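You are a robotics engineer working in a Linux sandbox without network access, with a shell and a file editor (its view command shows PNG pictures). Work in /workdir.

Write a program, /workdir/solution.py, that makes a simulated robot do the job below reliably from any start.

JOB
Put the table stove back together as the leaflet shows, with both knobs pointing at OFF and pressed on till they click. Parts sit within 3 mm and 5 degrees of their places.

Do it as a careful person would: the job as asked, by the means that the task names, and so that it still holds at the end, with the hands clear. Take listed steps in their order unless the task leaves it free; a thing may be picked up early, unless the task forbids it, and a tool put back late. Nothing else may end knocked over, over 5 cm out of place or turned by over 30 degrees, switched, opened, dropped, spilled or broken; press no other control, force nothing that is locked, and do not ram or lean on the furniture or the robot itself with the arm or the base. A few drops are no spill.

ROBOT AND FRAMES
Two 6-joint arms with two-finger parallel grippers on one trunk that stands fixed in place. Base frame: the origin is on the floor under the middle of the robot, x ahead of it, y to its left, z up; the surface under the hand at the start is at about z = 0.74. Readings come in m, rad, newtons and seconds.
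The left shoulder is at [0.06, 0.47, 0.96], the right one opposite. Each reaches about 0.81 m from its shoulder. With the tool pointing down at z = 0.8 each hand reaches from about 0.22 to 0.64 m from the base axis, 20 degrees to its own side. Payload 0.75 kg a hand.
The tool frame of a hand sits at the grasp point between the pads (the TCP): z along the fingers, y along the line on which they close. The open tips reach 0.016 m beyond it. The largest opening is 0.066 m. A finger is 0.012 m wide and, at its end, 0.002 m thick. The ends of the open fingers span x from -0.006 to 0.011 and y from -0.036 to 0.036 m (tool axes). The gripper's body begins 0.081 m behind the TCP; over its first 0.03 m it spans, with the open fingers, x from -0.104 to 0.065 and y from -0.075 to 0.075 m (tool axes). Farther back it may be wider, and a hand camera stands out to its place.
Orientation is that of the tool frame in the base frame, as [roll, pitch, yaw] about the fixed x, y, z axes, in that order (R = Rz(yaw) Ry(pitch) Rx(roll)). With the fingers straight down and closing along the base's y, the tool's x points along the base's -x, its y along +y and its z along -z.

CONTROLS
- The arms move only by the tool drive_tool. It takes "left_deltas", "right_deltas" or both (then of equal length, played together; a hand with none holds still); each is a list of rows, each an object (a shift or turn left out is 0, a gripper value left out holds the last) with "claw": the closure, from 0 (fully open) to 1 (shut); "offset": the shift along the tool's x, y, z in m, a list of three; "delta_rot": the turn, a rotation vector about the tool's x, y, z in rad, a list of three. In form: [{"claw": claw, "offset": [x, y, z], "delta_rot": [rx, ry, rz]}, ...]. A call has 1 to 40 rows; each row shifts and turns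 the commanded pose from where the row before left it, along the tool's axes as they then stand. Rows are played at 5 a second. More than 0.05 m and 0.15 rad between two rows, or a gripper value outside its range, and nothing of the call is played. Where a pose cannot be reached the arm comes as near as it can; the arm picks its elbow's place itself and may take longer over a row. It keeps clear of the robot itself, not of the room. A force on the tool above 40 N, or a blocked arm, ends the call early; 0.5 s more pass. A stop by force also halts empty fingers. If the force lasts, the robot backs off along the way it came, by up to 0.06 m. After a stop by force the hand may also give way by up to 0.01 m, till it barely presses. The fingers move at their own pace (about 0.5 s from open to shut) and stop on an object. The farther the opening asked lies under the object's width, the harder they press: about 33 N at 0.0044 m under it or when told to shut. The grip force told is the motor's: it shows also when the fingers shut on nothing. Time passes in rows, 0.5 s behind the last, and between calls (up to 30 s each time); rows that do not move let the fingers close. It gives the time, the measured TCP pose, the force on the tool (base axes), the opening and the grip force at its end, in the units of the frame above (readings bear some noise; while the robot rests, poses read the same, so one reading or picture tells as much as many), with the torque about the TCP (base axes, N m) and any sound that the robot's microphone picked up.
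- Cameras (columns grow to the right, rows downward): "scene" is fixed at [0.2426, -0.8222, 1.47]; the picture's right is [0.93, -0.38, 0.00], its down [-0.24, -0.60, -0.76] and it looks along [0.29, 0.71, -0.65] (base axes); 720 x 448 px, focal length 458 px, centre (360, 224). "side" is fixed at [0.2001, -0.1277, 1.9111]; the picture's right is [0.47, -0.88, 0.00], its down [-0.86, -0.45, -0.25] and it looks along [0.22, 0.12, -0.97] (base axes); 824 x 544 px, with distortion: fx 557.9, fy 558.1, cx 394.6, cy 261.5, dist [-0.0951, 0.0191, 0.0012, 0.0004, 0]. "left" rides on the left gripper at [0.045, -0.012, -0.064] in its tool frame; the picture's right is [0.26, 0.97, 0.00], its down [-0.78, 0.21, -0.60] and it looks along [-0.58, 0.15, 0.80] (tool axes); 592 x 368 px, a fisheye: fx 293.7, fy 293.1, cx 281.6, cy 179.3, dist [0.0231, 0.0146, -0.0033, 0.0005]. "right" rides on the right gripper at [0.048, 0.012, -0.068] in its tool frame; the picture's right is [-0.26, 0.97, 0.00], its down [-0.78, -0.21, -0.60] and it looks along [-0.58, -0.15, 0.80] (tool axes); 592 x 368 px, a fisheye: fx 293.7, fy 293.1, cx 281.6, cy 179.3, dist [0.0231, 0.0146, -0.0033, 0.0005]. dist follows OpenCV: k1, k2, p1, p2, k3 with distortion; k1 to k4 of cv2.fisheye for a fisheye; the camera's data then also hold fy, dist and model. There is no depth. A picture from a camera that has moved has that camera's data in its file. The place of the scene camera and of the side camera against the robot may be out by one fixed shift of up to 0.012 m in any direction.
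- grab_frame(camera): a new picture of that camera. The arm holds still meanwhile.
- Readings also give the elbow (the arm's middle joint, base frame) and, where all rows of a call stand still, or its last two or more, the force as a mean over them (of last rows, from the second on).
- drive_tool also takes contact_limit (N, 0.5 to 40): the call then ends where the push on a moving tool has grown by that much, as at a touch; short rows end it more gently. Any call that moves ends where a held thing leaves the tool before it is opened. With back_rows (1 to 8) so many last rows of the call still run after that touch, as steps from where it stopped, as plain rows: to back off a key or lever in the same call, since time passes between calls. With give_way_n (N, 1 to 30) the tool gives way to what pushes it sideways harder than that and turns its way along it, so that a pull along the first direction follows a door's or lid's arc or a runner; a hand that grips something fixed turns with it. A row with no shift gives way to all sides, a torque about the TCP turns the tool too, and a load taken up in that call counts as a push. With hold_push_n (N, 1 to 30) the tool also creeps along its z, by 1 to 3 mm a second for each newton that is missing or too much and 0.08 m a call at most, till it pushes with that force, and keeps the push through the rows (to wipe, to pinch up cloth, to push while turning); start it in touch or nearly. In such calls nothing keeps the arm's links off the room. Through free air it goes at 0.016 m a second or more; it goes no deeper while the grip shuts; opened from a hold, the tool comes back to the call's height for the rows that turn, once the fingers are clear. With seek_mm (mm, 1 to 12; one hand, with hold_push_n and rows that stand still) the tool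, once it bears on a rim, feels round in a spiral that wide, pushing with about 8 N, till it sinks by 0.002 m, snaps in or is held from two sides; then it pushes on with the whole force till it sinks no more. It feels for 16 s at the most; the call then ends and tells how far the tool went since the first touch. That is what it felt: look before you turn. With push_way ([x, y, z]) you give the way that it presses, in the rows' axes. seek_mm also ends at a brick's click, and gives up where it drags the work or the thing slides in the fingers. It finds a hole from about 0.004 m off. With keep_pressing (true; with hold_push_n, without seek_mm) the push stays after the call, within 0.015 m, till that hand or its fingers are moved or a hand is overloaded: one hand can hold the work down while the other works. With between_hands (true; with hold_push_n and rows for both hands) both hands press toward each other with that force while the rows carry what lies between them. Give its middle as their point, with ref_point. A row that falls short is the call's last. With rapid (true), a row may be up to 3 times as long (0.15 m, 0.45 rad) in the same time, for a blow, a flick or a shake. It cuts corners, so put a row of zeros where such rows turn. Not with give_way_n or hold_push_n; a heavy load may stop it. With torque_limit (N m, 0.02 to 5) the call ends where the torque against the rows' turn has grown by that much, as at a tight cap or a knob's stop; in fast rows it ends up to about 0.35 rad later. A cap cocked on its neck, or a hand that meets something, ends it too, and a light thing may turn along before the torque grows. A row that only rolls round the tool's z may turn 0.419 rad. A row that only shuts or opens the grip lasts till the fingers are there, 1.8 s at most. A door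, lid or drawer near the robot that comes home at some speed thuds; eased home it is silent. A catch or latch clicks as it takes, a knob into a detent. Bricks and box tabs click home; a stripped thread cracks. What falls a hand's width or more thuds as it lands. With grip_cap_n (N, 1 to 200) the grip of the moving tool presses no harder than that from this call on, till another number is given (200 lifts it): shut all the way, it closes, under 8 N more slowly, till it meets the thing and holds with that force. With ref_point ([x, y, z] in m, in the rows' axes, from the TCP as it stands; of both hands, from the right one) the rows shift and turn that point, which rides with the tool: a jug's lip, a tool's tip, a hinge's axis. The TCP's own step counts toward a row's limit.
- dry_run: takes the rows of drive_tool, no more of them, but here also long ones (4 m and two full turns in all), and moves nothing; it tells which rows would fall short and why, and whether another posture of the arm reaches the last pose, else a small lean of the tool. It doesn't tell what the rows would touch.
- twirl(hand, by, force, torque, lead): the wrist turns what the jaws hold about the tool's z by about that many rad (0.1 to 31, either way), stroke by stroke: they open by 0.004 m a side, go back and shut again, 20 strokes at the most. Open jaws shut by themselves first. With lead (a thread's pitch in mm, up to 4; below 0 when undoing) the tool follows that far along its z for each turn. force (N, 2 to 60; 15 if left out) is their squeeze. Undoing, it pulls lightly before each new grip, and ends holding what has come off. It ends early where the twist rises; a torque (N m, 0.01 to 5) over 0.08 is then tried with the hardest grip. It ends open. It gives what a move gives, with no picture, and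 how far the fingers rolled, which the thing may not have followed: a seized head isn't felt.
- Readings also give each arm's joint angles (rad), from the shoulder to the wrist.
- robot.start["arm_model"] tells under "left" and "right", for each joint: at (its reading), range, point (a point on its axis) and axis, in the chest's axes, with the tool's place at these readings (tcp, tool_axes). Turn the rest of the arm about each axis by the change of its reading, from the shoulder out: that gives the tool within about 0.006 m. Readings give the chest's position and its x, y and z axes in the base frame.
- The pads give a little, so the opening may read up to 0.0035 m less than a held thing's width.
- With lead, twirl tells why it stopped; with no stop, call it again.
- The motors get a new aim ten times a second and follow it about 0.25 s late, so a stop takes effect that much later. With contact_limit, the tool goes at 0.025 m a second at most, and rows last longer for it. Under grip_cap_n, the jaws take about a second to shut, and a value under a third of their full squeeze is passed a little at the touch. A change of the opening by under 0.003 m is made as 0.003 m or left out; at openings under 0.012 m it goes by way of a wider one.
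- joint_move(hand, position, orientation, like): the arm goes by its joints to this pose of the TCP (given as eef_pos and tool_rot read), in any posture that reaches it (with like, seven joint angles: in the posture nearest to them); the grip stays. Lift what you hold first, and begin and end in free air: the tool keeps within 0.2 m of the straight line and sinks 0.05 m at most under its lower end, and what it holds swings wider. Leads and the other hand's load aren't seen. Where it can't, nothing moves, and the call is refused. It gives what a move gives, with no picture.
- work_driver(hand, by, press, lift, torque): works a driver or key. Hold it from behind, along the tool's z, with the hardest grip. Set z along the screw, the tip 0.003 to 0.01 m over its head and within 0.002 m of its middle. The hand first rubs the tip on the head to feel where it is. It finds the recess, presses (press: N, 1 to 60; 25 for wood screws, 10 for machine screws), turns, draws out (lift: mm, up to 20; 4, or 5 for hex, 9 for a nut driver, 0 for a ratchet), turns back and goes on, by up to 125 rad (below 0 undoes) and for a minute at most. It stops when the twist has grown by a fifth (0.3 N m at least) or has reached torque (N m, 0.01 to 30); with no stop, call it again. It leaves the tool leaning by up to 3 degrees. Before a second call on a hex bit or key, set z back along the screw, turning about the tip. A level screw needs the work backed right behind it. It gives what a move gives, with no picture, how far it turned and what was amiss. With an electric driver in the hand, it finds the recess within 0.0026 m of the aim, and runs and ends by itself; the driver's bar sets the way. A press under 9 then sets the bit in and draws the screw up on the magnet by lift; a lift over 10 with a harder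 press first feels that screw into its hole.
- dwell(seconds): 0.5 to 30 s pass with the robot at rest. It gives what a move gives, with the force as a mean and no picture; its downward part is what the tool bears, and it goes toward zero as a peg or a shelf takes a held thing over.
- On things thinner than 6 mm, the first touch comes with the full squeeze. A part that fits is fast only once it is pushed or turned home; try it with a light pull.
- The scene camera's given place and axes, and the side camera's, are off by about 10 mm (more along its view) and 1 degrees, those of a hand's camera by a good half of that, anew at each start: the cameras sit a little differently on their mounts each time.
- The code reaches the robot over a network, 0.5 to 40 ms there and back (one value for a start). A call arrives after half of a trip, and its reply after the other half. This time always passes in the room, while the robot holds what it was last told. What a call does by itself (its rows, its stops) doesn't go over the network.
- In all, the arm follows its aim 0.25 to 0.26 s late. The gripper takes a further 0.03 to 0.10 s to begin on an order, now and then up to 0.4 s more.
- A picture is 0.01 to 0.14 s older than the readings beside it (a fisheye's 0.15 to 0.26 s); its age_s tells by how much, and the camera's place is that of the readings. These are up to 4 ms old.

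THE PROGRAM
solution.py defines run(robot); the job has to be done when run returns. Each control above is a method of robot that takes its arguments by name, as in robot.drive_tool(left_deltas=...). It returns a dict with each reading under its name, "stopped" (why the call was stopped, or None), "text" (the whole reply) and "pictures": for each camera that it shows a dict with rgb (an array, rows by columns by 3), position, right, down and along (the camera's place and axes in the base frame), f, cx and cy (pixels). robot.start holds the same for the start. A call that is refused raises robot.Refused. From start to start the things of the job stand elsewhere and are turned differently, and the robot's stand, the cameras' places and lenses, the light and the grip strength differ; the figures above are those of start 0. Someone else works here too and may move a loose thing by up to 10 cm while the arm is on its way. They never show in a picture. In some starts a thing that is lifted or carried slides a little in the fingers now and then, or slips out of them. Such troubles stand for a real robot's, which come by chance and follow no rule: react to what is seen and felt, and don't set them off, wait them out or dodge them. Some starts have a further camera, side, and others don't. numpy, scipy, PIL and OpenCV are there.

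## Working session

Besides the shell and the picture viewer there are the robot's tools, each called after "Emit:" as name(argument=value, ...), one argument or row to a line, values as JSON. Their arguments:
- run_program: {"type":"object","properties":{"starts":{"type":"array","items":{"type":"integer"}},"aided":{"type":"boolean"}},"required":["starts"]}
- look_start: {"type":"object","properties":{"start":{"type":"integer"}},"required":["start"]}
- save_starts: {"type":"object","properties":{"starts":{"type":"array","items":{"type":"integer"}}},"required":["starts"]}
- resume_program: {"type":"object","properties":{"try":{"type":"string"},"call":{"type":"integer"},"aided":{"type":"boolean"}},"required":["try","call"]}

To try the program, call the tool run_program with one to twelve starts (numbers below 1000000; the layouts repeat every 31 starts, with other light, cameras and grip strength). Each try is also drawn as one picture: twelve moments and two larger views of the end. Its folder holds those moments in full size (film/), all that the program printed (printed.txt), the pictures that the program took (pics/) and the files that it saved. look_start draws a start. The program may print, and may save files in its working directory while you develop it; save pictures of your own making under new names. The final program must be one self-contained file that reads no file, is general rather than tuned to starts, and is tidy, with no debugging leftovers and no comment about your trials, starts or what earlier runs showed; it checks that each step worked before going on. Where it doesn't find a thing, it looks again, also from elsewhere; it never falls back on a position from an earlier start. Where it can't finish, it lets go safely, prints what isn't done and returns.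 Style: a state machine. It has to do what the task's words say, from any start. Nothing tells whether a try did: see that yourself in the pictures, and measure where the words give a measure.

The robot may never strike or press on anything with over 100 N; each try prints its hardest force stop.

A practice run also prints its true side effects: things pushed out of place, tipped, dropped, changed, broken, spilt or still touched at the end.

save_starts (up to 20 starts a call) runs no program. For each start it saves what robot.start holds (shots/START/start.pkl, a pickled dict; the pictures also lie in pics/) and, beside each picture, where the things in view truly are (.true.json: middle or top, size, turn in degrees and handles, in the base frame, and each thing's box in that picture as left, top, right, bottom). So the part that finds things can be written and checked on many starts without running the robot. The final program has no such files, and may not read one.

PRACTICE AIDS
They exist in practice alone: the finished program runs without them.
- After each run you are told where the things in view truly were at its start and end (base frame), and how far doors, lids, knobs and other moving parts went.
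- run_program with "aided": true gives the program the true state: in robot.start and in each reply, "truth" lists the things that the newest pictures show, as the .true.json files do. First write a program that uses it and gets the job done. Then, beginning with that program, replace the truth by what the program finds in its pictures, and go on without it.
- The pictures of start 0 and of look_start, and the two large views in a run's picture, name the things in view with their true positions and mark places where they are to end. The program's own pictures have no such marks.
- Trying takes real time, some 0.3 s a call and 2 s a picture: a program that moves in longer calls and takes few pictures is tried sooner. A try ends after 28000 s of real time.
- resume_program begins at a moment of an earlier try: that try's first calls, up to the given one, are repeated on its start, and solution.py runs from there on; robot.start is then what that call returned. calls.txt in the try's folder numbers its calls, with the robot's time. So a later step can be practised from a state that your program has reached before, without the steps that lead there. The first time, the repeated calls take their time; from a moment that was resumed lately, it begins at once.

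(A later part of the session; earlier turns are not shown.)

```bash
cd /workdir/dev; cat p0*.py p4_things.py; cat t_cb7.py; cat x9.py; cat mk.sh
```

```text
"""Puts the table stove together: drip bowls, burners, caps, pan supports, and last the knobs, pointing at OFF.

The hands' cameras find everything, by fitting the known outlines of stove and parts to the edges in their
pictures. The stove also serves to calibrate both arms. Each part is looked at before it is taken, in the
fingers, and in its seat; a step that did not work is done again. The states are the methods of Job:

    calibrate > survey > choose > (find >) approach > take > carry > lay_bowl or set_down (> press)
    > let_go > withdraw (> check_bowl > push_bowl) > choose > ... > inspect > finish

A part that does not go home leads to lift_off, a wedged bowl to slide_bowl, a stove that may have moved to
check_stove, and a hindered move or a lost grip to recover, put_back and let_down. A burner or cap that lies on
its side or upside down is, where need be, first turned upright on a free spot of the stove, by the same states.
"""



# ---------------------------------------------------------------------------
# The stove and its parts. The stove's frame lies in the middle of its top,
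# x pointing to OFF; a part's frame lies in the middle of its foot.
# ---------------------------------------------------------------------------

TABLE_Z, BOARD_Z, STOVE_Z = 0.740, 0.748, 0.808
STOVE_CORNERS = np.array([(-130, -235, 0), (130, -235, 0), (130, 235, 0), (-130, 235, 0)]) * MM
WELLS = {'left': (25.2, 122.4), 'right': (25.2, -122.4)}
SPINDLES = {'left': (-96.8, 33.1), 'right': (-96.8, -33.1)}
JET_RADII = {'left': 7.1, 'right': 9.1}
BOWL_WALL = np.array([(2, 45), (14, 58.5), (18.6, 62)]) * MM  # heights and radii of its inside
LUG = (64.5, 64.5)  # four lugs stand round each well, on its diagonals


def stove_shape(filled=()):
    """filled names the sides whose well has got its bowl."""
    shape = Shape()
    shape.mark(STOVE_CORNERS[:, :2] / MM, 0, (14, 24, 14, 24), ANY)
    for side, (x, y) in SPINDLES.items():
        shape.mark([(-78, y - 1.2), (-55.4, y - 1.2), (-55.4, y + 1.2), (-78, y + 1.2)], 0, (5, 1, 5, 1), DARK)
        shape.cylinder(2.7, 0, 15.1, 6, BRASS, centre=(x, y), ends=(1,))
        shape.cylinder(JET_RADII[side], -12, 2, 14, BRASS, fillet=1.5, centre=WELLS[side], ends=(1,))
        if side not in filled:
            shape.circle(66.55, -0.45, 48, 1, DARK, DARK, centre=WELLS[side])
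    return shape


def jet_shape(side):
    shape = Shape()
    shape.cylinder(JET_RADII[side], -12, 2, 24, BRASS, fillet=1.5, ends=(1,))
    return shape


def bowl_shape():
    shape = Shape()
    shape.circle(75, 18.6, 72, 1, ANY, ANY)
    shape.circle(63.6, 18.6, 56, 1, ANY, ANY, wall=-1)
    shape.circle(20.7, 2, 28, 1, ANY, ANY, wall=-1)
    shape.screens = [(np.zeros(2), 0.075, 0.016, 0.0186), (np.zeros(2), 0.055, 0, 0.016)]
    return shape


def burner_shape(radius):
    shape = Shape()
    shape.cylinder(radius, 30, 41, 40, BRASS, fillet=0.2)
    shape.cylinder(17, 0, 30, 24, ANY, ends=(-1,), fillet=1)
    shape.circle(13.45, 41, 20, 1, ANY, wall=-1)
    shape.paint(BRASS, [((radius + 13.45) / 2, 41, 1), (radius, 35.5, 0), ((radius + 17) / 2, 30, -1)])
    return shape


def cap_shape(radius, rim=BLACK):
    shape = Shape()
    shape.cylinder(radius, 6.5, 14, 48, rim, LIGHT, fillet=2, ends=(1,))
    shape.circle(radius, 6.5, 48, -1, rim, fillet=2)
    shape.paint(DARK, [(radius - 3, 14, 1), (radius, 10, 0), (radius - 3, 6.5, -1)])
    return shape


def support_shape():
    shape = Shape()
    for facing, z in ((1, 7.1), (-1, 0)):
        shape.circle(87, z, 56, facing, DARK)
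        shape.circle(82.1, z, 56, facing, DARK, wall=-1)
    corners = [(37.4, 31.8), (80.9, 26), (80.9, 9), (86.8, 9), (86.8, 34), (83, 38), (37.4, 37)]
    for k in range(4):
        shape.plate(corners, (6, 3, 0, 4, 0, 7, 1), 4.7, k * math.pi / 2, DARK)
    return shape


def pointer_shape():
    shape = Shape()
    shape.mark([(2.5, -1.5), (15, -1.5), (15, 1.5), (2.5, 1.5)], 29, (6, 3, 6, 3), LIGHT)
    return shape


def knob_shape():
    shape = pointer_shape()
    shape.circle(17, 0.5, 36, -1, DARK, fillet=0.5)
    shape.cylinder(17, 0, 18, 36, DARK, fillet=1.5, ends=(1,))
    shape.coarse, shape.most_tilt = len(shape.table), 0.02
    shape.circle(17, 16.3, 36, 1, NONE, DARK)
    for end in (1, -1):
        shape.line((15.3 * end, -3.5, 29), (15.3 * end, 3.5, 29), 4, UP, (end, 0, 0), DARK, fillet=1)
    shape.paint(DARK, [(12, 18, 1), (17, 9, 0)])
    return shape


PAD = np.array([4.5, 0, 12]) * MM
ALL_TURNS = np.array([pose(axes=rot_z(k * DEG)) for k in range(0, 360, 10)])
TURNS_BETWEEN_LUGS = np.array([pose(axes=rot_z(k * DEG)) for k in range(0, 360, 10) if abs(k % 90 - 45) > 10])


def tool_axes(heading, lean=0.0, roll=0.0):
    """Fingers down, leaning toward the heading, with the camera under the leaning hand."""
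    return rot_z(heading) @ rot_y(-lean) @ rot_x(roll) @ np.diag([-1.0, 1.0, -1.0])


def grasp_at(point, heading, lean, roll=0.0):
    """The tool's pose with its pads at the point."""
    axes = tool_axes(heading, lean, roll)
    return pose(np.array(point) * MM - axes @ PAD, axes)


def leaning_grasps(most, point_at, headings=(0,), least=0):
    """Grasps (the tool as the part is taken, carried and set down, and a cost) that lean more and more."""
    grasps = []
    for heading, lean in itertools.product(headings, np.arange(least, most + 1, 5) * DEG):
        grasp = grasp_at(point_at(abs(lean)), heading, lean)
        grasps.append((grasp, grasp, grasp, 0.3 * abs(lean) + 0.6 * lean ** 2 + 5 * (lean < 0)))
    return grasps


def upturned_grasps(height):
    """Grasps on the rim of a part that lies upside down, with the camera under the leaning hand or over it."""
    grasps = []
    for lean in span(60 * DEG, 5 * DEG):
        point = 0, 0, 1 + 4 * math.cos(lean) + 5 * abs(math.sin(lean))
        grasp = pose([0, 0, height * MM], rot_y(math.pi)) @ grasp_at(point, 0, lean)
        grasps.append((grasp, grasp, grasp, 0.6 * lean ** 2))
    return grasps


def bowl_grasps():
    """One finger deep inside the wall and one under the flange: the bowl hangs between three points."""
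    grasps = []
    for side, take, give in itertools.product((1, -1), (25, 30), (30, 35, 40)):
        stages = ((-60 - 0.04 * take, 9.1 + 0.1 * take, take), (-59.7, 13.4, 52.5), (-61, 13.5, give))
        tools = [grasp_at((0, y, z), (1 - side) * math.pi / 2, 0, side * roll * DEG) for y, z, roll in stages]
        grasps.append((*tools, 0.02 * (take - 25) + 0.02 * abs(give - 35)))
    return grasps


class Kind:
    """What is known of a kind of part (sizes in mm).

    profile: the radii and heights of its hull. tilts: the ways in which it rests, in degrees.
    repeat: the turn about its axis that leaves it the same, 0 where it is round.
    widths: the openings at which it is held. opening: the opening with which the hand goes over it.
    mouth, seat: the heights of its foot over the stove where it first meets it and where it is home.
    righted: the tilts at which it may be let go, to fall upright or at least on its side."""

    def __init__(self, name, shape, profile, tilts, repeat, grasps, widths, opening, mouth, seat, righted=()):
        self.name, self.family, self.shape, self.profile = name, name.split()[-1], shape, np.array(profile) * MM
        self.radius, self.height = self.profile.max(0)
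        self.hull = np.array([rot_z(k * math.pi / 6) @ [r, 0, z] for r, z in self.profile for k in range(12)])
        self.middle = self.height / 2 * UP
        self.tilts, self.repeat = np.array(tilts) * DEG, repeat * DEG
        self.turns = ALL_TURNS[::repeat // 10 or 1]
        self.takes, self.holds, self.gives, self.costs = (np.array(column) for column in zip(*grasps))
        self.widths, self.opening = np.array(widths) * MM, opening * MM
        self.mouth, self.seat, self.righted = mouth * MM, seat * MM, np.array(righted) * DEG

    def resting(self, spot, axes):
        """The part's frame when it rests so turned, its middle over a spot on a level face."""
        place = pose(spot - axes @ self.middle * [1, 1, 0], axes)
        return shifted(place, -(self.hull @ axes[2]).min() * UP)

    def postures(self, spot, slants=None):
        """The part over a spot, at each of the slants (a heading and a tilt) or else in all the ways that it rests."""
        slants = slants or [(heading, tilt) for tilt in self.tilts
                            for heading in np.arange(0, 360, 20 if 0 < tilt < 3 else 360) * DEG]
        yaws = np.arange(0, self.repeat, 15 * DEG) if self.repeat else [0]
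        return [self.resting(spot, rot_z(way) @ rot_y(tilt) @ rot_z(yaw)) for way, tilt in slants for yaw in yaws]


def burner_kind(size, radius):
    lying = math.atan2(30, radius - 17) / DEG
    return Kind(size + ' burner', burner_shape(radius), [(17, 0), (radius, 30), (radius, 41)],
                (0, 16, lying - 14, lying, 180), 0, leaning_grasps(90, lambda lean: (0, 0, 35.5)) + upturned_grasps(41),
                (2 * radius - 4, 2 * radius + 1.5), 66, 2.5, -23, (lying,))


def cap_kind(size, radius):
    return Kind(size + ' cap', cap_shape(radius), [(12, 0), (radius, 6.5), (radius, 14)],
                (0, math.atan2(6.5, radius - 11) / DEG), 0,
                leaning_grasps(65, lambda lean: (0, 0, 7 + 4 * math.cos(lean) + 5 * math.sin(lean)), least=-60)
                + upturned_grasps(14), (2 * radius - 4, 2 * radius + 1.5), min(2 * radius + 10, 66), 17.8, 11,
                (55, 65, 72))


BOWL = Kind('drip bowl', bowl_shape(), [(45, 0), (75, 16.6), (75, 18.6)], (0,), 0,
            bowl_grasps(), (0.6, 15), 22, 10, -16.6)
BURNERS = {'left': burner_kind('small', 23), 'right': burner_kind('large', 29)}
CAPS = {'left': cap_kind('small', 23), 'right': cap_kind('large', 29)}
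CAP_OVER = pose([0, 0, 0.0205], rot_y(math.pi))
SUPPORT = Kind('pan support', support_shape(), [(87, 0), (87, 38)], (0,), 90,
               leaning_grasps(60, lambda lean: (-48, 0, 33)), (2.5, 7), 26, 8, 0)
KNOB = Kind('knob', knob_shape(), [(17, 0), (17, 29)], (0,), 360,
            leaning_grasps(45, lambda lean: (0, 0, 22.3 + 4 * math.cos(lean) + 5 * math.sin(lean)), (0, math.pi)),
            (6, 11), 26, 16, 1.5)


class Part:
    """A part, the side on which it belongs, and its place in the room (None while that is unknown)."""

    def __init__(self, kind, side):
        self.kind, self.side = kind, side
        self.place, self.score, self.last_seen = None, 0, None
        self.seated, self.clicked, self.centred = False, False, kind is not BOWL
        self.tries, self.failures, self.pushes = 0, [], []

    def __str__(self):
        return f'{self.side} {self.kind.name}'

    def start(self):
        """The part's frame for a grasp: level if it is nearly so, and, if it is round, with a level y axis."""
        axes = self.place[:3, :3]
        tilted = norm(axes[:2, 2]) > math.sin(7 * DEG)
        if self.kind.radius < 0.04 and not tilted:
            axes = swing(axes[:, 2], np.sign(axes[2, 2]) * UP) @ axes
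        if not self.kind.repeat:
            axes = swing(UP, axes[:, 2]) @ rot_z(math.atan2(axes[1, 2], axes[0, 2]) if tilted else 0)
        top = self.kind.height * UP
        return pose(apply(self.place, top) - axes @ top, axes)

    def seat(self, stove):
        x, y = (SPINDLES if self.kind is KNOB else WELLS)[self.side]
        return stove @ pose((x * MM, y * MM, self.kind.seat), rot_z(45 * DEG if self.kind is SUPPORT else 0))

    def sits(self, stove, slack=0.0045):
        """Whether the part, as last seen, is in its seat."""
        if self.place is None:
            return False
        seen = inverse(self.seat(stove)) @ self.place
        off = apply(seen, self.kind.height * UP) - self.kind.height * UP
        turned = abs(wrap(yaw_of(seen), self.kind.repeat)) if self.kind.repeat else 0
        return (norm(off[:2]) < slack and abs(off[2]) < 0.0048 and turned < 4.5 * DEG
                and tilt_of(seen) < (2.5 if self.kind.radius > 0.04 else 8) * DEG)

    def judge(self, stove):
        """Settles whether the part is seated. A pan support that is slightly off may be standing on a lug."""
        slack = 0.0023 if self.kind is SUPPORT and self.tries < 3 else 0.0045
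        self.seated = self.sits(stove, slack) and (self.clicked or self.kind is not KNOB)


def parts_in_order():
    steps = dict.fromkeys(WELLS, BOWL), BURNERS, CAPS, dict.fromkeys(WELLS, SUPPORT), dict.fromkeys(SPINDLES, KNOB)
    return [Part(kind, side) for step in steps for side, kind in step.items()]
from t_lib import *
import t_lib; SP=[]; t_lib.note=lambda *a,**k:SP.append(a[0].split()[-1])
def fib(views, kind, stove, tilt, out, shift, turn, reach=0.004, step=0.002):
    guesses = []
    for well, heading in itertools.product(WELLS.values(), np.arange(0, 360, 10) * DEG):
        floor = apply(stove, [*np.array(well) * MM, BOWL.seat + BOWL_WALL[0, 0]])
        guesses += kind.postures(floor - (kind.radius + out) * rot_z(heading)[:, 0], [(heading, tilt * DEG)])
    found = best_fit(views, cap_shape(kind.radius/MM,ANY), guesses @ CAP_OVER, reach, step, (-0.003, 0), shift, turn)
    found.place = found.place @ CAP_OVER
    return found
for run in sorted(glob.glob('/workdir/runs/046*'))+['040_start13','040_start7','043_start8']:
  L=load(run.split('/')[-1]); K=L['keeps']
  if run=='040_start13': todo=[(CAPS['left'],[n,n+1]) for n in (59,60,66)]
  elif run=='040_start7': todo=[(CAPS['left'],[n,n+1]) for n in (59,60,66)]
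  elif run=='043_start8': todo=[(CAPS['left'],[n,n+1]) for n in (49,56,57,63)]+[(CAPS['right'],[n,n+1]) for n in (56,63)]
  else: todo=[(KINDS[k['kind']],[k['pic']] if k['tag']=='pre' else [k['pic']-1,k['pic']]) for k in K if k['tag'] in('adopt','pre') and 'cap' in k['kind'] and k['pic']>40]
  for kind,ns in todo:
        n=ns[-1]; stove=L['pics'][n]['stove']; L['stove']=stove if 'start5' not in run else L['stove']
        T=[(c,t) for i in ns for kk,c,t in true_parts(L,i) if kk is kind]
        c,t=T[0] if T else (np.zeros(3),dict(tilt=0)); p=apply(inverse(stove),c)*1000; r=min(norm(p[:2]-w) for w in WELLS.values())
        if r>60 and '043' not in run: continue
        V=[getview(L,i) for i in ns]
        for v in V: v.covers=[(BURNERS[s].shape,Part(BURNERS[s],s).seat(stove)) for s in WELLS]
        o=f'{run[-7:]} {ns} {kind.name[0]} r{r:.0f} z{p[2]:.0f} t{t["tilt"]}'
        for a in ((16,.017,.002,.08),(16,.017,.0012,.05)):
            f=fib(V,kind,stove,*a); Q=f.place@(CAP_OVER if t['tilt']>90 else np.eye(4))
            o+=f' | {f.score:.2f} {f.quality:.2f} {(apply(Q,kind.middle)-c)*1000} t{tilt_of(Q)/DEG:.0f}'
        print(o,flush=True)

# test: drop both caps into their bowls first (one of them upside down)
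STAGE = {}; HOME = {}
_goals, _spigot, _let_go, _choose, _withdraw = Room.goals, side_up, Job.let_go, Job.choose, Job.withdraw
def stage(part):
    if part not in STAGE:
        n = int(abs(JOB[0].room.stove[0, 3]) * 1e6)
        STAGE[part] = (n + (part.side == 'left')) % 2; HOME[part] = apply(part.place, part.kind.middle), 48 + n % 25
    return STAGE[part]
def goals(room, part):
    k = part.kind
    if k.family == 'cap' and stage(part) == 1 and not 38 * DEG < tilt_of(part.place) < 150 * DEG:
        h = (180 + (HOME[part][1] - 60) * 6) * DEG; t = 25 * DEG
        spot = np.array([*WELLS[part.side], 0]) * MM + (k.radius + 0.023) * rot_z(h)[:, 0] + 0.002 * UP
        P = k.resting(spot, rot_z(h + math.pi) @ rot_y(t if tilt_of(part.place) < 1.5 else t + math.pi))
        return [(room.stove @ P @ ALL_TURNS, 0, False)]
    return _goals(room, part)
Room.goals = goals
def side_up(view, kind, found):
    if kind.family == 'cap' and stage(JOB[0].part) == 0 and tilt_of(found.place) < 1.5:
        found.place = found.place @ CAP_OVER; return found
    return _spigot(view, kind, found)
def let_go(self):
    p = self.part
    if p.kind.family == 'cap':
        if STAGE[p] < 2: p.tries = 1
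        STAGE[p] += 1
    return _let_go(self)
Job.let_go = let_go
def withdraw(self):
    r = _withdraw(self); p = self.part
    if p.kind.family == 'cap' and STAGE[p] == 2: p.place = None; note('  LEANED')
    return r
Job.withdraw = withdraw
def choose(self):
    for p in self.room.parts[:2]: p.centred = True
    if all(p.seated for p in self.room.parts[:6]): return None
    return _choose(self)
Job.choose = choose
#!/bin/bash
# mk.sh dev | final [extra files]
cd /workdir/dev; M="p1_geom.py p2_shape.py p3_view.py p4_things.py p5_arm.py p6_room.py p7_find.py p8_job.py"
if [ "$1" = final ]; then cat p0_head.py $M | grep -v '#dbg$' > ../solution.py; else shift; cat $M hooks.py "$@" > ../solution.py; fi
python -m py_compile ../solution.py
```

```bash
cd /workdir/dev; cat p6_room.py; cat t_lib.py; ls ../runs | tail -30
```

```text
# ---------------------------------------------------------------------------
# The room: what stands where, and ways for the hands that keep clear of it
# ---------------------------------------------------------------------------

BODY_POINTS = np.array([(x, y, z) for z in (-81, -111) for x in np.linspace(-104, 65, 8)
                        for y in np.linspace(-75, 75, 7) if z == -81 or abs(y) == 75 or x in (-104, 65)]
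                       + [(x, y, z) for x, z in ((38, -72), (58, -57)) for y in (-25, 0, 25)]
                       + [(45 * math.cos(k), 45 * math.sin(k), z) for z in (-155, -200) for k in range(6)]) * MM
GAZE_START, GAZE = np.array([0.0475, 0, -0.0675]), unit(np.array([-0.5, 0, 0.87]))
BACK = pose([0, 0, -0.022])
SHUT_TIPS = np.concatenate([finger_corners(0, side, np.arange(16, 0, -0.25) * MM).reshape(-1, 3) for side in (1, -1)])
# Ways through the air: the least height, and the wrist's reach halfway (None: by way of the hand's home)
WAYS = [*itertools.product((0, 0.86, 0.89, 0.92, 0.96, 1.0), (0.7, 0.53, 0.45)),
        (0.92, None), (1.0, None), (1.05, None)]
# Free spots on the left half of the stove: to stand a lying part up, and to turn an upturned one over
STANDS, TURNING_STANDS = [(-0.1, 0.19), (-0.1, 0.125)], [(-0.072, 0.17), (-0.072, 0.125)]


def finger_points(opening):
    depths = np.array([16, 10, 3, -5, -14, -24, -36, -50, -64]) * MM
    return np.concatenate([finger_corners(opening, side, depths).reshape(-1, 3) for side in (1, -1)])


def hand_points(opening):
    return np.vstack([BODY_POINTS, finger_points(opening)])


def carried(tools, points):
    """The points as each of the tool poses carries them."""
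    return points @ tools[..., :3, :3].swapaxes(-1, -2) + tools[..., None, :3, 3]


def distance_to(frame, points, low, high, radius=None):
    """How far the points are from a box, or from a cylinder between two heights; below 0 inside it."""
    local = apply(inverse(frame), points)
    if radius is None:
        beyond = np.maximum(np.array(low) - local, local - np.array(high))
    else:
        beyond = np.stack([np.hypot(local[..., 0], local[..., 1]) - radius,
                           np.maximum(low - local[..., 2], local[..., 2] - high)], -1)
    return np.linalg.norm(np.maximum(beyond, 0), axis=-1) + np.minimum(beyond.max(-1), 0)


def room_in_bowl(points):
    """How far points in a seated bowl's frame are from its floor, its wall and the jet in its middle."""
    (floor, narrow), (height, wide), _ = BOWL_WALL
    slope = math.atan2(height - floor, wide - narrow)
    above, out = points[..., 2] - floor, np.hypot(points[..., 0], points[..., 1])
    return np.min([above, above * math.cos(slope) - (out - narrow) * math.sin(slope), out - 0.01], 0)


def shortage(value, wanted, least):
    """A cost: 0 from the wanted value on, 1 at the least that will do, and very high below that."""
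    share = np.maximum(wanted - value, 0) / (wanted - least)
    return share ** 2 + 100 * np.maximum(share - 1, 0)


def pokes(arm, point):
    """Tool poses that bring the lowest corner of the shut fingers to the point."""
    x, y, _ = point - SHOULDERS[arm.name]
    tools = np.array([pose(axes=tool_axes(math.atan2(y, x) + heading, lean))
                      for heading in span(45 * DEG, 15 * DEG) for lean in np.arange(0, 56, 5) * DEG])
    tips = carried(tools, SHUT_TIPS)
    tools[:, :3, 3] = point - tips[range(len(tools)), tips[..., 2].argmin(1)]
    return tools


def driven_to(tools, seat, way):
    """How far along the way, from its seat, the shut fingers inside a bowl make it stand at least."""
    points = carried(tools, SHUT_TIPS) - seat[:3, 3]
    radii = np.interp(points[..., 2], *BOWL_WALL.T, right=1)
    return (points @ way - np.sqrt(np.maximum(radii ** 2 - (points @ np.cross(UP, way)) ** 2, 0))).max(-1)


class Plan:
    """The arm for a part, its tool in the part's frame, and that frame where it is taken and where it goes."""

    def __init__(self, cost, arm, kind, grasp, start, goal, final):
        self.cost, self.arm = cost, arm
        self.take, self.hold, self.give = kind.takes[grasp], kind.holds[grasp], kind.gives[grasp]
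        self.start, self.goal, self.final = start, goal, final
        self.mouth = STOVE_Z + kind.mouth if final else goal[2, 3]


class Room:
    def __init__(self):
        self.stove, self.stove_known = pose([0.58, 0, STOVE_Z]), False
        self.parts = parts_in_order()

    def move_stove(self, stove):
        """The stove stands elsewhere now, and the parts in their seats with it."""
        for part in self.parts:
            if part.seated:
                part.place = stove @ inverse(self.stove) @ part.place
        self.stove = stove

    def gaps(self, points, ignored=None, into_wells=False):
        """How far sets of points stay from the stove, its leaflet, the robot's deck and the parts."""
        half = apply(inverse(self.stove), points)
        half[..., 1] = abs(half[..., 1])
        from_well = half - np.array([*WELLS['left'], 0]) * MM
        hollow = room_in_bowl(from_well - BOWL.seat * UP) if into_wells else -math.inf
        gaps = [np.maximum(distance_to(self.stove, points, (-0.131, -0.236, -0.1), (0.131, 0.236, 0)), hollow),
                distance_to(self.stove, points, (0.16, -0.23, -0.1), (0.5, 0.23, 0.2)),
                distance_to(pose(np.array([*LUG, 0]) * MM), abs(from_well), 0, 0.007, 0.008),
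                distance_to(pose(np.array([*SPINDLES['left'], 0]) * MM), half, 0, 0.016, 0.004),
                distance_to(pose(), points, (-1, -1, 0), (0.18, 1, 0.835))]
        for part in self.parts:
            if part.place is not None and part is not ignored:
                gap = distance_to(part.place, points, 0, part.kind.height, part.kind.radius)
                gaps.append(np.maximum(gap, hollow) if part.kind is BOWL and part.seated else gap)
        return np.min([gap.min(-1) for gap in gaps], 0)

    def clearance(self, points, ignored=None):
        """The same with the boards, and with what may lie on the table beyond them."""
        beyond = abs(apply(inverse(self.stove), points)[..., 1]) - 0.52
        floor = BOARD_Z + np.clip(beyond, 0, 0.045)
        return np.minimum(self.gaps(points, ignored), (points[..., 2] - floor).min(-1))

    def gaze(self, arm, aim, heading, lean, distance):
        """A safe pose near the wished one from which the hand's camera looks at the aim."""
        turns, leans = span(60 * DEG, 15 * DEG), np.arange(-10, 61, 5) * DEG
        wishes = np.array(list(itertools.product(turns, leans, (0, 0.03, 0.07))))
        tools = np.array([pose(aim, tool_axes(heading + turn, tilt)) @ pose(-GAZE_START - (distance + farther) * GAZE)
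                          for turn, tilt, farther in wishes])
        costs = (abs(wishes - [0, lean, 0]) @ [1, 2, 5] + 3 * shortage(arm.freedom(tools), 0.25, 0.03)
                 + 3 * shortage(self.clearance(carried(tools, hand_points(FULL_OPENING))), 0.045, 0.025))
        return tools[costs.argmin()] if costs.min() < 8 else None

    def route(self, arm, target, load):
        """The joint angles to pass on the first of the ways to the target that keeps hand and load clear."""
        points = np.vstack([hand_points(arm.opening), load])
        ends = np.array([arm.tool, target])
        at_ends = self.clearance(carried(ends, points))
        best, most = None, 0.002
        for height, reach in WAYS:
            first, last = (arm.drawn_in(shifted(end, max(height - end[2, 3], 0) * UP), max(norm(arm.wrist(end)), 0.595))
                           for end in ends)
            halfway = arm.tool_at(arm.joints_for(np.array([first, last])).mean(0))
            if reach is None:
                middle = [arm.home]
            else:
                middle = [arm.drawn_in(halfway, reach)] if norm(arm.wrist(halfway)) > reach else []
            stops = np.clip(arm.joints_for(np.array([first, *middle, last, target])), JOINT_LOW, JOINT_HIGH)
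            tools = np.array([arm.tool_at(a + share * (b - a)) for a, b in zip([arm.joints, *stops], stops)
                              for share in np.linspace(0, 1, 2 + int(abs(b - a).max() / 0.04))])
            from_ends = np.linalg.norm(tools[:, None, :3, 3] - ends[:, :3, 3], axis=2)
            unavoidable = (at_ends - 0.003 + 0.25 * from_ends).min(1)
            rooms = self.clearance(carried(tools, points))
            room = rooms[rooms < unavoidable].min(initial=0.02)
            if room >= 0.02:
                return stops
            if room > most:
                best, most = stops, room + 0.002
        return best

    def hand_cost(self, arm, tools, part):
        """How awkward the tool poses are for the arm, and how near its body comes to things."""
        joints = arm.joints_for(tools)
        return (shortage(arm.freedom(tools), 0.4, 0.0) + shortage(arm.freedom(tools @ BACK), 0.3, 0.0)
                + 0.1 * abs(joints[..., 3]) + 0.04 * abs(joints[..., 5])
                + shortage(self.clearance(carried(tools, BODY_POINTS), part), 0.03, 0.002))

    def take_cost(self, arm, part, starts):
        """The cost of each grasp on the part, for each of the frames by which it may be taken."""
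        kind = part.kind
        tools = starts @ kind.takes[:, None]
        fingers = carried(tools, finger_points(kind.opening))
        floor = apply(part.place, kind.hull)[:, 2].min()
        return (self.hand_cost(arm, tools, part) + shortage(self.gaps(fingers, part, True), 0.012, -0.002)
                + shortage(fingers[..., 2].min(-1) - floor, 0.002, -0.001) + 2 * starts[:, 2, 1] ** 2)

    def way_out(self, part):
        """The first shift of a part in hand: up, and, where it has fallen into a bowl, from under the burner's head."""
        for burner in self.parts:
            if burner.seated and burner.kind.family == 'burner' and part.kind is not SUPPORT:
                apart = (apply(part.place, part.kind.middle) - burner.place[:3, 3]) * [1, 1, 0]
                under = burner.kind.radius + part.kind.radius + 0.003 - norm(apart)
                if 0 < under < 0.02:
                    return 0.012 * UP + under * unit(apart)
        return 0.012 * UP

    def push(self, arm, part, offset):
        """The way in which to push a bowl that is so far off its seat, and the tool's pose at the end of the push."""
        seat, pushes = part.seat(self.stove), []
        for turn in span(45 * DEG, 15 * DEG):
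            way = rot_z(turn) @ unit(-offset)
            tools = pokes(arm, seat[:3, 3] + 0.055 * way + 0.014 * UP)
            tools[:, :3, 3] -= driven_to(tools, seat, way)[:, None] * way
            costs = (self.hand_cost(arm, tools, part) + shortage(arm.freedom(pose(-0.012 * way) @ tools), 0.1, 0.0)
                     + 4 * turn ** 2 + 700 * abs(driven_to(pose(0.001 * UP) @ tools, seat, way)))
            pushes.append((costs.min(), way, tools[costs.argmin()]))
        cost, way, tool = min(pushes, key=lambda push: push[0])
        note(f'  push cost {cost:.1f} lean {tilt_of(-tool)/DEG:.0f} way', way[:2] * 10)  #dbg
        return (way, tool) if cost < 8 else None

    def goals(self, part):
        """The frames in which the part may be set down, with their costs: its seat, or a free spot on the stove."""
        seats = part.seat(self.stove) @ (TURNS_BETWEEN_LUGS if part.kind is BOWL else part.kind.turns)
        goals = [(seats, 0, True)]
        if part.kind in BURNERS.values():
            goals += [(seats @ pose(rise * UP), 100 * rise, True) for rise in (0.009, 0.017)]
        if part.kind in CAPS.values():
            goals += [(seats @ pose(tilt * part.kind.radius * UP, rot_y(-tilt)), 15 * tilt, True)
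                      for tilt in (5 * DEG, 10 * DEG)]
        if tilt_of(part.start()) > (38 if part.kind in CAPS.values() else 120) * DEG:
            goals = self.stands(part, TURNING_STANDS, [math.pi], 4)
            for tilt in part.kind.righted:
                goals += self.stands(part, TURNING_STANDS, [tilt, -tilt], tilt)
        elif tilt_of(part.start()) > 35 * DEG:
            goals += self.stands(part, STANDS, [0], 0.5)
        return goals

    def stands(self, part, spots, tilts, cost):
        """The free spots on the part's side of the stove as goals, at which it is tilted in one of these ways."""
        kind, goals = part.kind, []
        for x, y in spots:
            stand = self.stove @ pose([x, y if part.side == 'left' else -y, 0])
            if self.gaps(apply(stand, kind.hull) + 0.03 * UP, part) > 0.02:
                frames = [stand @ ALL_TURNS @ kind.resting(np.zeros(3), rot_y(tilt)) for tilt in tilts]
                goals.append((np.concatenate(frames), cost + 3 * (0.19 - y), False))
        return goals

    def plan(self, arms, part, near=None):
        """The best way to take the part and set it down: unlike those that failed, and with a tool pose like near."""
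        kind, plans = part.kind, []
        starts = part.start() @ kind.turns

        def unlike(tool):
            return np.linalg.norm((starts @ kind.takes[:, None] - tool)[..., :3, :3], axis=(2, 3))

        liking = (sum(np.maximum(1 - unlike(tool), 0) for _, tool in part.failures[-3:])
                  + (0 if near is None else 0.3 * unlike(near)))
        for arm in arms:
            takes = self.take_cost(arm, part, starts) + (0 if arm.name == part.side else 0.3)
            for goals, extra, final in self.goals(part) if takes.min() < 5 else ():
                gives = self.hand_cost(arm, goals @ kind.gives[:, None], part)
                costs = takes + (kind.costs * (1 if final else 0.3) + gives.min(1) + extra)[:, None]
                costs = np.where(costs < 8, costs + liking, math.inf)
                k, turn = np.unravel_index(costs.argmin(), costs.shape)
                plans.append(Plan(costs[k, turn], arm, kind, k, starts[turn], goals[gives[k].argmin()], final))
        return min((plan for plan in plans if plan.cost < math.inf), key=lambda plan: plan.cost, default=None)
import sys,pickle,time,os
for f in ('p1_geom','p2_shape','p3_view','p4_things','p5_arm','p6_room','p7_find'): exec(open(f'/workdir/dev/{f}.py').read())
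sys.path.insert(0,'/workdir'); sys.path.insert(0,'/workdir/dev'); os.chdir('/workdir')
from summ2 import truth
from sheet import sheet
from dbg import draw,crop
np.set_printoptions(suppress=True,precision=1,linewidth=170)
NAMES={'drip bowl':'drip bowl','small burner':'small burner','large burner':'large burner','small cap':'small burner cap','large cap':'large burner cap','pan support':'pan support','knob':'stove knob'}
def survey(s):
    d=pickle.load(open(f'runs/011_start{s}/survey.pkl','rb')); views=[]
    for n in ('left','right'):
        a=Arm.__new__(Arm); a.name=n; e,a.mount,a.told_mount=d['arms'][n]; a.set_errors(e)
        for p,o in d['raw'][n][6:]: a.opening=o; views.append(a.view_of({'pictures':{n:p}}))
    return views,d['stove']
class FakeArm(Arm):
    def __init__(s,n,e=None):
        s.name=n; s.set_errors(np.zeros(17) if e is None else e); s.home=pose([0.3,SHOULDERS[n][1],1.03],tool_axes(0)); s.joints=s.joints_for(s.home); s.opening=.066
def true_place(t,kind,way=None):
    yaw=(t['yaw']+90)*DEG; ax=rot_z(yaw)
    if t['tilt']: ax=rot_z(yaw if way is None else way)@rot_y(t['tilt']*DEG)@(rot_z(yaw-way) if way is not None else np.eye(3))
    return pose(np.array(t['centre'])-ax@kind.middle,ax)
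def true_room(s,way=None):
    T=truth(s); r=Room(); st=[t for t in T if t['name']=='table stove'][0]; r.stove=pose([*st['centre'][:2],STOVE_Z],rot_z((st['yaw']+90)*DEG))
    for p in r.parts:
        t=max((t for t in T if t['name']==NAMES[p.kind.name]),key=lambda t:t['centre'][1]*(1 if p.side=='left' else -1)); p.place=true_place(t,p.kind,way)
    return r
def lean_of(T): return math.acos(-T[2,2])/DEG
import glob
KINDS={k.name:k for k in (BOWL,*BURNERS.values(),*CAPS.values(),SUPPORT,KNOB)}
def load(run):
    d=f'/workdir/runs/{run}'; return pickle.load(open(d+'/log.pkl','rb'))
def getview(L,i):
    e=L['pics'][i]; p=dict(e['pic']); p['rgb']=cv2.imdecode(p['rgb'],1); v=View(p,e['opening']); v.camera=e['camera']; v.mask_fingers(e['mount']); v.tool=e['camera']@inverse(e['mount']); v.index=i; return v
def true_parts(L,i):
    """(kind, place, tilt) in the program's frame for the things in picture i (tilt direction unknown)"""
    T=L['pics'][i]['truth'] or []; st=[t for e in L['pics'] if e['truth'] for t in e['truth'] if t['name']=='table stove'][0]
    W=L['stove']@inverse(pose([st['centre'][0]+.0005,st['centre'][1],STOVE_Z],rot_z((st['yaw']+90)*DEG))); inv={v:k for k,v in NAMES.items()}
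    return [(KINDS[inv[t['name']]],apply(W,t['centre']),t) for t in T if t['name'] in inv]
042_start25
042_start26
042_start28
042_start32
042_start43
042_start44
043_start13
043_start3
043_start5
043_start8
044_start17
044_start26
044_start5
044_start8
045_start136
045_start137
045_start138
045_start139
045_start140
045_start141
045_start142
045_start143
045_start144
045_start145
045_start146
045_start147
046_start13
046_start22
046_start26
046_start5
```

```bash
cd /workdir/dev; cat p2_shape.py p3_view.py; cat /tmp/w.py; cat /tmp/e1.py
```

```text
# ---------------------------------------------------------------------------
# Shapes: the edges by which each thing is known in a picture (sizes in mm)
# ---------------------------------------------------------------------------

NONE, ANY, DARK, LIGHT, BRASS, BLACK = range(-1, 5)


def contrast(slopes, kinds):
    """How well changes of colour across edges, inward, suit their kinds.

    Brass is yellow, or else it glares. Black is dark, or else less red than the stove's wall behind it."""
    brighter = slopes.mean(-1)
    brass = np.maximum(slopes @ np.float32([0.6, 0.4, -1]), 0.7 * brighter)
    black = np.maximum(slopes @ np.float32([-1, 0.5, 0.2]), -brighter)
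    return np.choose(kinds, [np.sqrt((slopes * slopes).mean(-1)), -brighter, brighter, brass, black])


class Shape:
    """Points on edges, each with the normals of its two faces and the contrast that it shows.

    Where coarse is set, only so many of them show from afar. most_tilt bounds the doubt about its tilt at rest."""

    def __init__(self):
        self.table, self.coarse, self.most_tilt = np.zeros((0, 18)), None, math.inf
        self.cylinders, self.screens = [], []
        self.colour, self.surface, self.normals = None, np.zeros((0, 3)), np.zeros((0, 3))

    def paint(self, colour, rings):
        """Rings (radius, z, rise of the normal) of points on the surface that show a colour."""
        spokes = [(rot_z(k * math.pi / 4)[:, 0], *ring) for ring in rings for k in range(8)]
        self.colour = colour
        self.surface = np.array([radius * out + z * UP for out, radius, z, _ in spokes]) * MM
        self.normals = np.array([rise * UP if rise else out for out, _, _, rise in spokes])

    def painted(self, view, place):
        """The coloured points that face the camera."""
        eye = apply(inverse(place), view.camera[:3, 3])
        return self.surface[((unit(eye - self.surface) * self.normals).sum(1) > 0.3) & ~self.hides(self.surface, eye)]

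    def add(self, points, tangents, face_a, face_b, outward, fillet, rim, crease):
        """rim is the contrast where one face is in view, crease where both are."""
        rows = np.zeros((len(points), 18))
        for k, value in enumerate((points * MM, tangents, face_a, face_b, outward)):
            rows[:, 3 * k:3 * k + 3] = value
        rows[:, 15:] = fillet * MM, rim, crease
        self.table = np.vstack([self.table, rows])

    def circle(self, radius, z, count, facing, rim, crease=NONE, wall=1, fillet=0.0, centre=(0, 0)):
        """The edge between a level face (facing up or down) and a wall that faces out (1) or in (-1)."""
        angle = (np.arange(count) + 0.5) * 2 * math.pi / count
        radial = np.stack([np.cos(angle), np.sin(angle), 0 * angle], 1)
        points = np.array([*centre, z - facing * fillet]) + (radius - wall * fillet) * radial
        self.add(points, np.cross(UP, radial), facing * UP, wall * radial, wall * radial + facing * UP,
                 fillet, rim, crease)

    def cylinder(self, radius, low, high, count, rim, crease=NONE, fillet=0.0, centre=(0, 0), ends=(1, -1)):
        for facing in ends:
            self.circle(radius, high if facing > 0 else low, count, facing, rim, crease, 1, fillet, centre)
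        self.cylinders.append((np.array(centre) * MM, radius * MM, low * MM, high * MM, rim))

    def line(self, start, end, count, face_a, face_b, rim, crease=NONE, fillet=0.0, outward=None):
        start, end, face_a, face_b = (np.array(v, float) for v in (start, end, face_a, face_b))
        share = (np.arange(count)[:, None] + 0.5) / count
        points = start + share * (end - start) - fillet * (face_a + face_b)
        self.add(points, unit(end - start), face_a, face_b, face_a + face_b if outward is None else outward,
                 fillet, rim, crease)

    def mark(self, corners, z, counts, contrast):
        """A flat mark on a level face; its corners run anticlockwise."""
        for k, count in enumerate(counts):
            start, end = np.array([*corners[k], z]), np.array([*corners[(k + 1) % len(corners)], z])
            self.line(start, end, count, UP, UP, NONE, contrast, outward=np.cross(end - start, UP))

    def plate(self, corners, counts, thickness, heading, contrast, fillet=0.0):
        """An upright plate; its corners (along the heading, up) run anticlockwise."""
        along, across = rot_z(heading)[:, 0], rot_z(heading)[:, 1]
        for k, count in enumerate(counts):
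            start, end = (c[0] * along + c[1] * UP for c in (corners[k], corners[(k + 1) % len(corners)]))
            for side in (across, -across):
                half = side * thickness / 2
                self.line(start + half, end + half, count, side, unit(np.cross(across, end - start)), contrast,
                          fillet=fillet)

    def outline(self, view, place):
        """Points, tangents and contrasts of the edges that face the camera; the inside is on the left."""
        eye = apply(inverse(place), view.camera[:3, 3])
        table = self.table if norm(eye) < 0.19 else self.table[:self.coarse]
        sight = unit(table[:, :3] - eye)
        shown = ((sight * table[:, 6:9]).sum(1) < 0).astype(int) + ((sight * table[:, 9:12]).sum(1) < 0)
        kinds = np.choose(shown, [NONE, table[:, 16], table[:, 17]]).astype(int)
        normal = unit(np.cross(sight, table[:, 3:6]))
        outward = np.where((shown == 2)[:, None] & (table[:, 15:16] == 0), table[:, 12:15] - table[:, 6:9] * (
            table[:, 12:15] * table[:, 6:9]).sum(1, keepdims=True), table[:, 12:15])
        sign = np.sign((normal * outward).sum(1, keepdims=True))
        bulge = np.where((shown == 1)[:, None], normal * sign, unit(table[:, 12:15]))
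        points, tangents, kinds = [table[:, :3] + bulge * table[:, 15:16]], [table[:, 3:6] * sign], [kinds]
        for centre, radius, low, high, rim in self.cylinders:
            toward = eye[:2] - centre
            if norm(toward) > 1.3 * radius and high - low > 5 * MM:
                heights = np.linspace(low + 2 * MM, high - 2 * MM, max(2, round((high - low) / (3 * MM))))
                for side in (1, -1):
                    angle = math.atan2(toward[1], toward[0]) + side * math.acos(radius / norm(toward))
                    points.append(np.array([*centre, 0]) + radius * rot_z(angle)[:, 0] + heights[:, None] * UP)
                    tangents.append(np.tile(side * UP, (len(heights), 1)))
                    kinds.append(np.full(len(heights), rim))
        points, tangents, kinds = np.concatenate(points), np.concatenate(tangents), np.concatenate(kinds)
        keep = (kinds != NONE) & ~self.hides(points, eye)
        return points[keep], tangents[keep], kinds[keep]

    def hides(self, points, eye, foreign=False):
        """Which points lie behind the shape's cylinders, or, if they are not its own, behind its screens."""
        margin = (1.5 if foreign else -0.8) * MM
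        ray = eye - points
        rise = np.where(abs(ray[:, 2]) < 1e-9, 1e-9, ray[:, 2])
        hidden = np.zeros(len(points), bool)
        for centre, radius, low, high, *_ in self.cylinders + self.screens * foreign:
            enter, leave = np.sort([(low - margin - points[:, 2]) / rise, (high + margin - points[:, 2]) / rise], 0)
            enter, leave = np.maximum(enter, 0), np.minimum(leave, 1)
            offset, flat = points[:, :2] - centre, ray[:, :2]
            nearest = np.clip(-(offset * flat).sum(1) / ((flat * flat).sum(1) + 1e-12), enter, leave)
            hidden |= (enter < leave) & (np.linalg.norm(offset + nearest[:, None] * flat, axis=1) < radius + margin)
        return hidden


# ---------------------------------------------------------------------------
# Pictures of the hand cameras, and the fitting of shapes to them
# ---------------------------------------------------------------------------

FINGER_SECTIONS = np.array([  # z, then the spans in x and, from the tip's inner face, in y
    (16, -0.3, 9.5, 0, 2.1), (-18, -12.7, 16.3, 3.4, 16.8), (-34, -18.5, 20, 5, 28), (-46, -23, 27, 6.2, 33),
    (-52, -25, 27, 6.8, 36), (-66, -30, 20, 8, 50)]) * MM


def finger_corners(opening, side, depths):
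    """The four corners of a finger's section at each of the depths, in the tool frame."""
    spans = [np.interp(-depths, -FINGER_SECTIONS[:, 0], FINGER_SECTIONS[:, k]) for k in range(5)]
    return np.stack([np.stack([spans[x], side * (opening / 2 + spans[y]), spans[0]], 1)
                     for x in (1, 2) for y in (3, 4)], 1)


class Fingers:
    """The outline of the fingers, by which a camera's place on its hand is found."""

    @staticmethod
    def outline(view, _):
        points, tangents = [], []
        for side in (1, -1):
            near, far = (np.array([x, side * view.opening / 2, 0.016]) for x in (0.0095, -0.0003))
            outer = near + [0, side * 0.0021, 0]
            back, inner = np.array([0.2, side * 0.432, -1]), np.array([-0.363, side * 0.1, -1])
            for start, end, count in ((outer + 0.024 * back, outer + 0.001 * back, 14),
                                      (0.88 * near + 0.12 * far, 0.12 * near + 0.88 * far, 6),
                                      (far + 0.002 * inner, far + 0.05 * inner, 16)):
                points.append(np.linspace(start, end, count))
                tangents.append(np.tile(side * unit(end - start), (count, 1)))
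        points = np.concatenate(points)
        return points, np.concatenate(tangents), np.full(len(points), DARK)


class View:
    """One fisheye picture. camera is its pose in the room; clear marks the pixels that may be trusted."""

    def __init__(self, picture, opening):
        self.opening = opening
        self.image = cv2.GaussianBlur(picture['rgb'].astype(np.float32), (0, 0), 0.7)
        self.focal = np.array([picture['f'], picture['fy']])
        self.centre = np.array([picture['cx'], picture['cy']])
        self.lens = np.array(picture['dist'])
        left, _, right = np.linalg.svd(np.array([picture['right'], picture['down'], picture['along']]).T)
        self.camera = pose(picture['position'], left @ right)
        rows, columns = np.mgrid[:self.image.shape[0], :self.image.shape[1]]
        self.field = np.hypot(columns - self.centre[0], rows - self.centre[1]) < 1.1 * self.focal[0]
        self.field[:3] = self.field[-30:] = self.field[:, :3] = self.field[:, -3:] = False
        self.clear = self.field
        self.covers = []
        self.slopes = {}
        red, green, blue = np.moveaxis(self.image, -1, 0)
        warmth, brightness = (red - blue) / (red + blue + 1), self.image.mean(-1)
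        self.colours = {BRASS: np.maximum(1.4 * (warmth > 0.37), 0.85 * ((red > 230) & (green > 205))),
                        DARK: (warmth < 0.3) & (brightness < 0.62 * np.percentile(brightness[self.field], 80))}

    def pixels(self, points):
        """Where points in the camera's frame show."""
        radius = np.hypot(points[..., 0], points[..., 1]) + 1e-12
        angle = np.arctan2(radius, points[..., 2])
        square, k = angle * angle, self.lens
        scale = angle * (1 + square * (k[0] + square * (k[1] + square * (k[2] + square * k[3])))) / radius
        return points[..., :2] * scale[..., None] * self.focal + self.centre

    def project(self, points):
        return self.pixels(apply(inverse(self.camera), points))

    def cells(self, pixels):
        rows, columns = self.clear.shape
        return (np.clip(np.rint(pixels[..., 1]), 0, rows - 1).astype(int),
                np.clip(np.rint(pixels[..., 0]), 0, columns - 1).astype(int))

    def sees(self, pixels):
        return self.clear[self.cells(pixels)]

    def faces(self, place):
        """How squarely the camera sees a thing's top: 1 from above it, 0 from its side, -1 from below."""
        return place[:3, 2] @ unit(self.camera[:3, 3] - place[:3, 3])

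    def mask_fingers(self, mount):
        mask = np.zeros(self.clear.shape, np.uint8)
        for side in (1, -1):
            corners = finger_corners(self.opening, side, np.arange(0.016, -0.0661, -0.002))
            corners = np.rint(self.pixels(apply(inverse(mount), corners))).astype(np.int32)
            for k in range(len(corners) - 1):
                cv2.fillConvexPoly(mask, cv2.convexHull(corners[k:k + 2].reshape(-1, 2)), 1)
        self.clear = self.field & (cv2.dilate(mask, np.ones((7, 7), np.uint8)) == 0)

    def covered(self, points):
        """Which points of the room lie behind one of the covers, the other things that are in view."""
        hidden = np.zeros(len(points), bool)
        for shape, place in self.covers:
            back = inverse(place)
            hidden |= shape.hides(apply(back, points), apply(back, self.camera[:3, 3]), foreign=True)
        return hidden

    def pixels_and_normals(self, points, tangents):
        pixels = self.pixels(points)
        along = unit(self.pixels(points + 1e-4 * tangents) - pixels)
        return pixels, np.stack([-along[..., 1], along[..., 0]], -1)

    def edges(self, pixels, normals, kinds, reach):
        """Offsets and strengths of the three best edges of the wanted contrast along each normal."""
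        steps = np.arange(-reach - 1.5, reach + 1.6, 0.5)
        lines = pixels[:, None] + steps[None, :, None] * normals[:, None]
        along = np.stack([normals[:, 1], -normals[:, 0]], -1)[:, None]
        profile = sum(cv2.remap(self.image, (lines + aside * along).astype(np.float32), None, cv2.INTER_LINEAR,
                                borderMode=cv2.BORDER_REPLICATE) for aside in (-1.2, 0, 1.2)) / 3
        response = contrast((profile[:, :-4] - profile[:, 4:]) / 2, kinds[:, None])
        before, here, after = response[:, :-2], response[:, 1:-1], response[:, 2:]
        peak = (here > before) & (here >= after) & (here > 1.2) & self.sees(lines[:, 3:-3])
        offsets = steps[3:-3] + 0.25 * (before - after) / np.minimum(before - 2 * here + after, -1e-6)
        strengths = np.where(peak, here, 0)
        best = np.argsort(-strengths, 1)[:, :3]
        return np.take_along_axis(np.where(peak, offsets, 0), best, 1), np.take_along_axis(strengths, best, 1)

    def tint(self, shape, places):
        """At each of the places, which differ by shifts alone: how far the shape's surface shows its colour."""
        if shape.colour is None:
            return np.ones(len(places))
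        points = shape.painted(self, places[0])
        cells = self.cells(self.project(points @ places[0, :3, :3].T + places[:, None, :3, 3]))
        clear = self.clear[cells]
        return np.minimum(((self.colours[shape.colour][cells] * clear).sum(1) + 0.3) / (0.87 * clear.sum(1) + 0.6), 1)

    def scan(self, outline, places, blur):
        """A quick score of an outline at each of many places in the room."""
        if blur not in self.slopes:
            soft = cv2.GaussianBlur(np.log(self.image + 25), (0, 0), blur) * (blur * 0.3)
            self.slopes[blur] = cv2.Sobel(soft, -1, 1, 0), cv2.Sobel(soft, -1, 0, 1)
        across, down = self.slopes[blur]
        points, tangents, kinds = outline
        scores = []
        for first in range(0, len(places), 1000):
            seen = inverse(self.camera) @ places[first:first + 1000]
            axes = seen[:, :3, :3].transpose(0, 2, 1)
            pixels, normals = self.pixels_and_normals(points @ axes + seen[:, None, :3, 3], tangents @ axes)
            cells = self.cells(pixels)
            rightward, downward = across[cells], down[cells]
            inward = contrast(-rightward * normals[..., :1] - downward * normals[..., 1:], kinds)
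            sideways = contrast(rightward * normals[..., 1:] - downward * normals[..., :1], ANY)
            scores.append(((inward - sideways) / (abs(inward) + sideways + 0.1) * self.clear[cells]).mean(1))
        return np.concatenate(scores)


class Fit:
    """A fitted place, the information behind it, and how many of the edges in view were met."""

    def __init__(self, place, information=None, met=0, shown=0):
        self.place, self.information, self.met = place, information, met
        self.quality = met / max(shown, 1)
        self.score = met / (shown + 15)


def nearest_edges(offsets, strengths, shifts, scale):
    misses = offsets - shifts[:, None]
    weights = strengths / (strengths + 4) * np.sqrt(strengths / (strengths.max(1, keepdims=True) + 1e-6))
    weights = weights / (1 + (misses / scale) ** 2) ** 2
    best = np.arange(len(shifts)), weights.argmax(1)
    return misses[best], weights[best]


def fit(views, shape, place, shift, turn, reaches=(8, 5, 3, 2), prior=None):
    """Moves a place until the shape's outline lies on edges in the views.

    shift and turn tell how far the truth may be from the prior, along and about the room's axes."""
    prior = place if prior is None else prior
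    to_room = np.kron(np.eye(2), prior[:3, :3])
    stiffness = to_room.T @ np.diag(1 / np.concatenate([np.ones(3) * shift, np.ones(3) * turn]) ** 2) @ to_room
    for reach in reaches:
        found = []
        for view in views:
            seen = inverse(view.camera) @ place
            points, tangents, kinds = shape.outline(view, place)
            pixels, normals = view.pixels_and_normals(apply(seen, points), tangents @ seen[:3, :3].T)
            use = view.sees(pixels) & ~view.covered(apply(place, points))
            if use.sum() >= 4:
                points, pixels, normals = points[use], pixels[use], normals[use]
                moved = view.pixels(apply(seen, points + 1e-5 * np.eye(3)[:, None]))
                gain = ((moved - pixels) * normals).sum(-1).T / 1e-5
                edges = view.edges(pixels, normals, kinds[use], reach)
                found.append((np.hstack([gain, np.cross(points, gain)]), *edges))
        if not found:
            return Fit(place)
        gains, offsets, strengths = (np.concatenate(column) for column in zip(*found))
        step, strain = np.zeros(6), difference(prior, place)
        for scale in (1, 0.7, 0.5, 0.4):
            misses, weights = nearest_edges(offsets, strengths, gains @ step, scale * reach)
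            information = (gains.T * weights) @ gains
            step += np.linalg.solve(information + stiffness, (gains.T * weights) @ misses - stiffness @ (strain + step))
        place = nudged(place, step)
    return Fit(place, information, int(((abs(misses) < 1) & (weights > 0.1)).sum()), len(misses))


def grid(frame, xs, ys, zs=(0,), yaws=(0,)):
    """The frame, shifted along the room's axes and turned about the vertical in all of these ways."""
    shifts = np.stack(np.meshgrid(xs, ys, zs), -1).reshape(-1, 3)
    places = np.repeat([pose(frame[:3, 3], rot_z(yaw) @ frame[:3, :3]) for yaw in yaws], len(shifts), 0)
    places[:, :3, 3] += np.tile(shifts, (len(yaws), 1))
    return places


def span(reach, step):
    count = round(reach / step)
    return np.arange(-count, count + 1) * step


def peaks(places, scores, count, apart):
    """The best places that lie apart from one another."""
    found, scores = [], scores.copy()
    while len(found) < count and scores.max() > 0:
        found.append(places[scores.argmax()])
        scores[np.linalg.norm(places[:, :3, 3] - found[-1][:3, 3], axis=1) < apart] = 0
    return found
import sys,glob,cv2,numpy as np
fs=sorted(glob.glob(f'/workdir/runs/{sys.argv[1]}/pics/*.png')); ims=[]
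for i in map(int,sys.argv[2:]):
    im=cv2.imread(fs[i]); cv2.putText(im,f'{i} '+fs[i].split('/')[-1],(5,20),0,.6,(0,255,0),2); ims.append(cv2.resize(im,(592,368)))
while len(ims)%2: ims.append(0*ims[0])
cv2.imwrite('/tmp/a.png',np.vstack([np.hstack(ims[i:i+2]) for i in range(0,len(ims),2)]))
def rep(fn, pairs):
    s = open(fn).read()
    for a, b in pairs:
        assert s.count(a) == 1, (fn, a, s.count(a))
        s = s.replace(a, b)
    open(fn, 'w').write(s)
```

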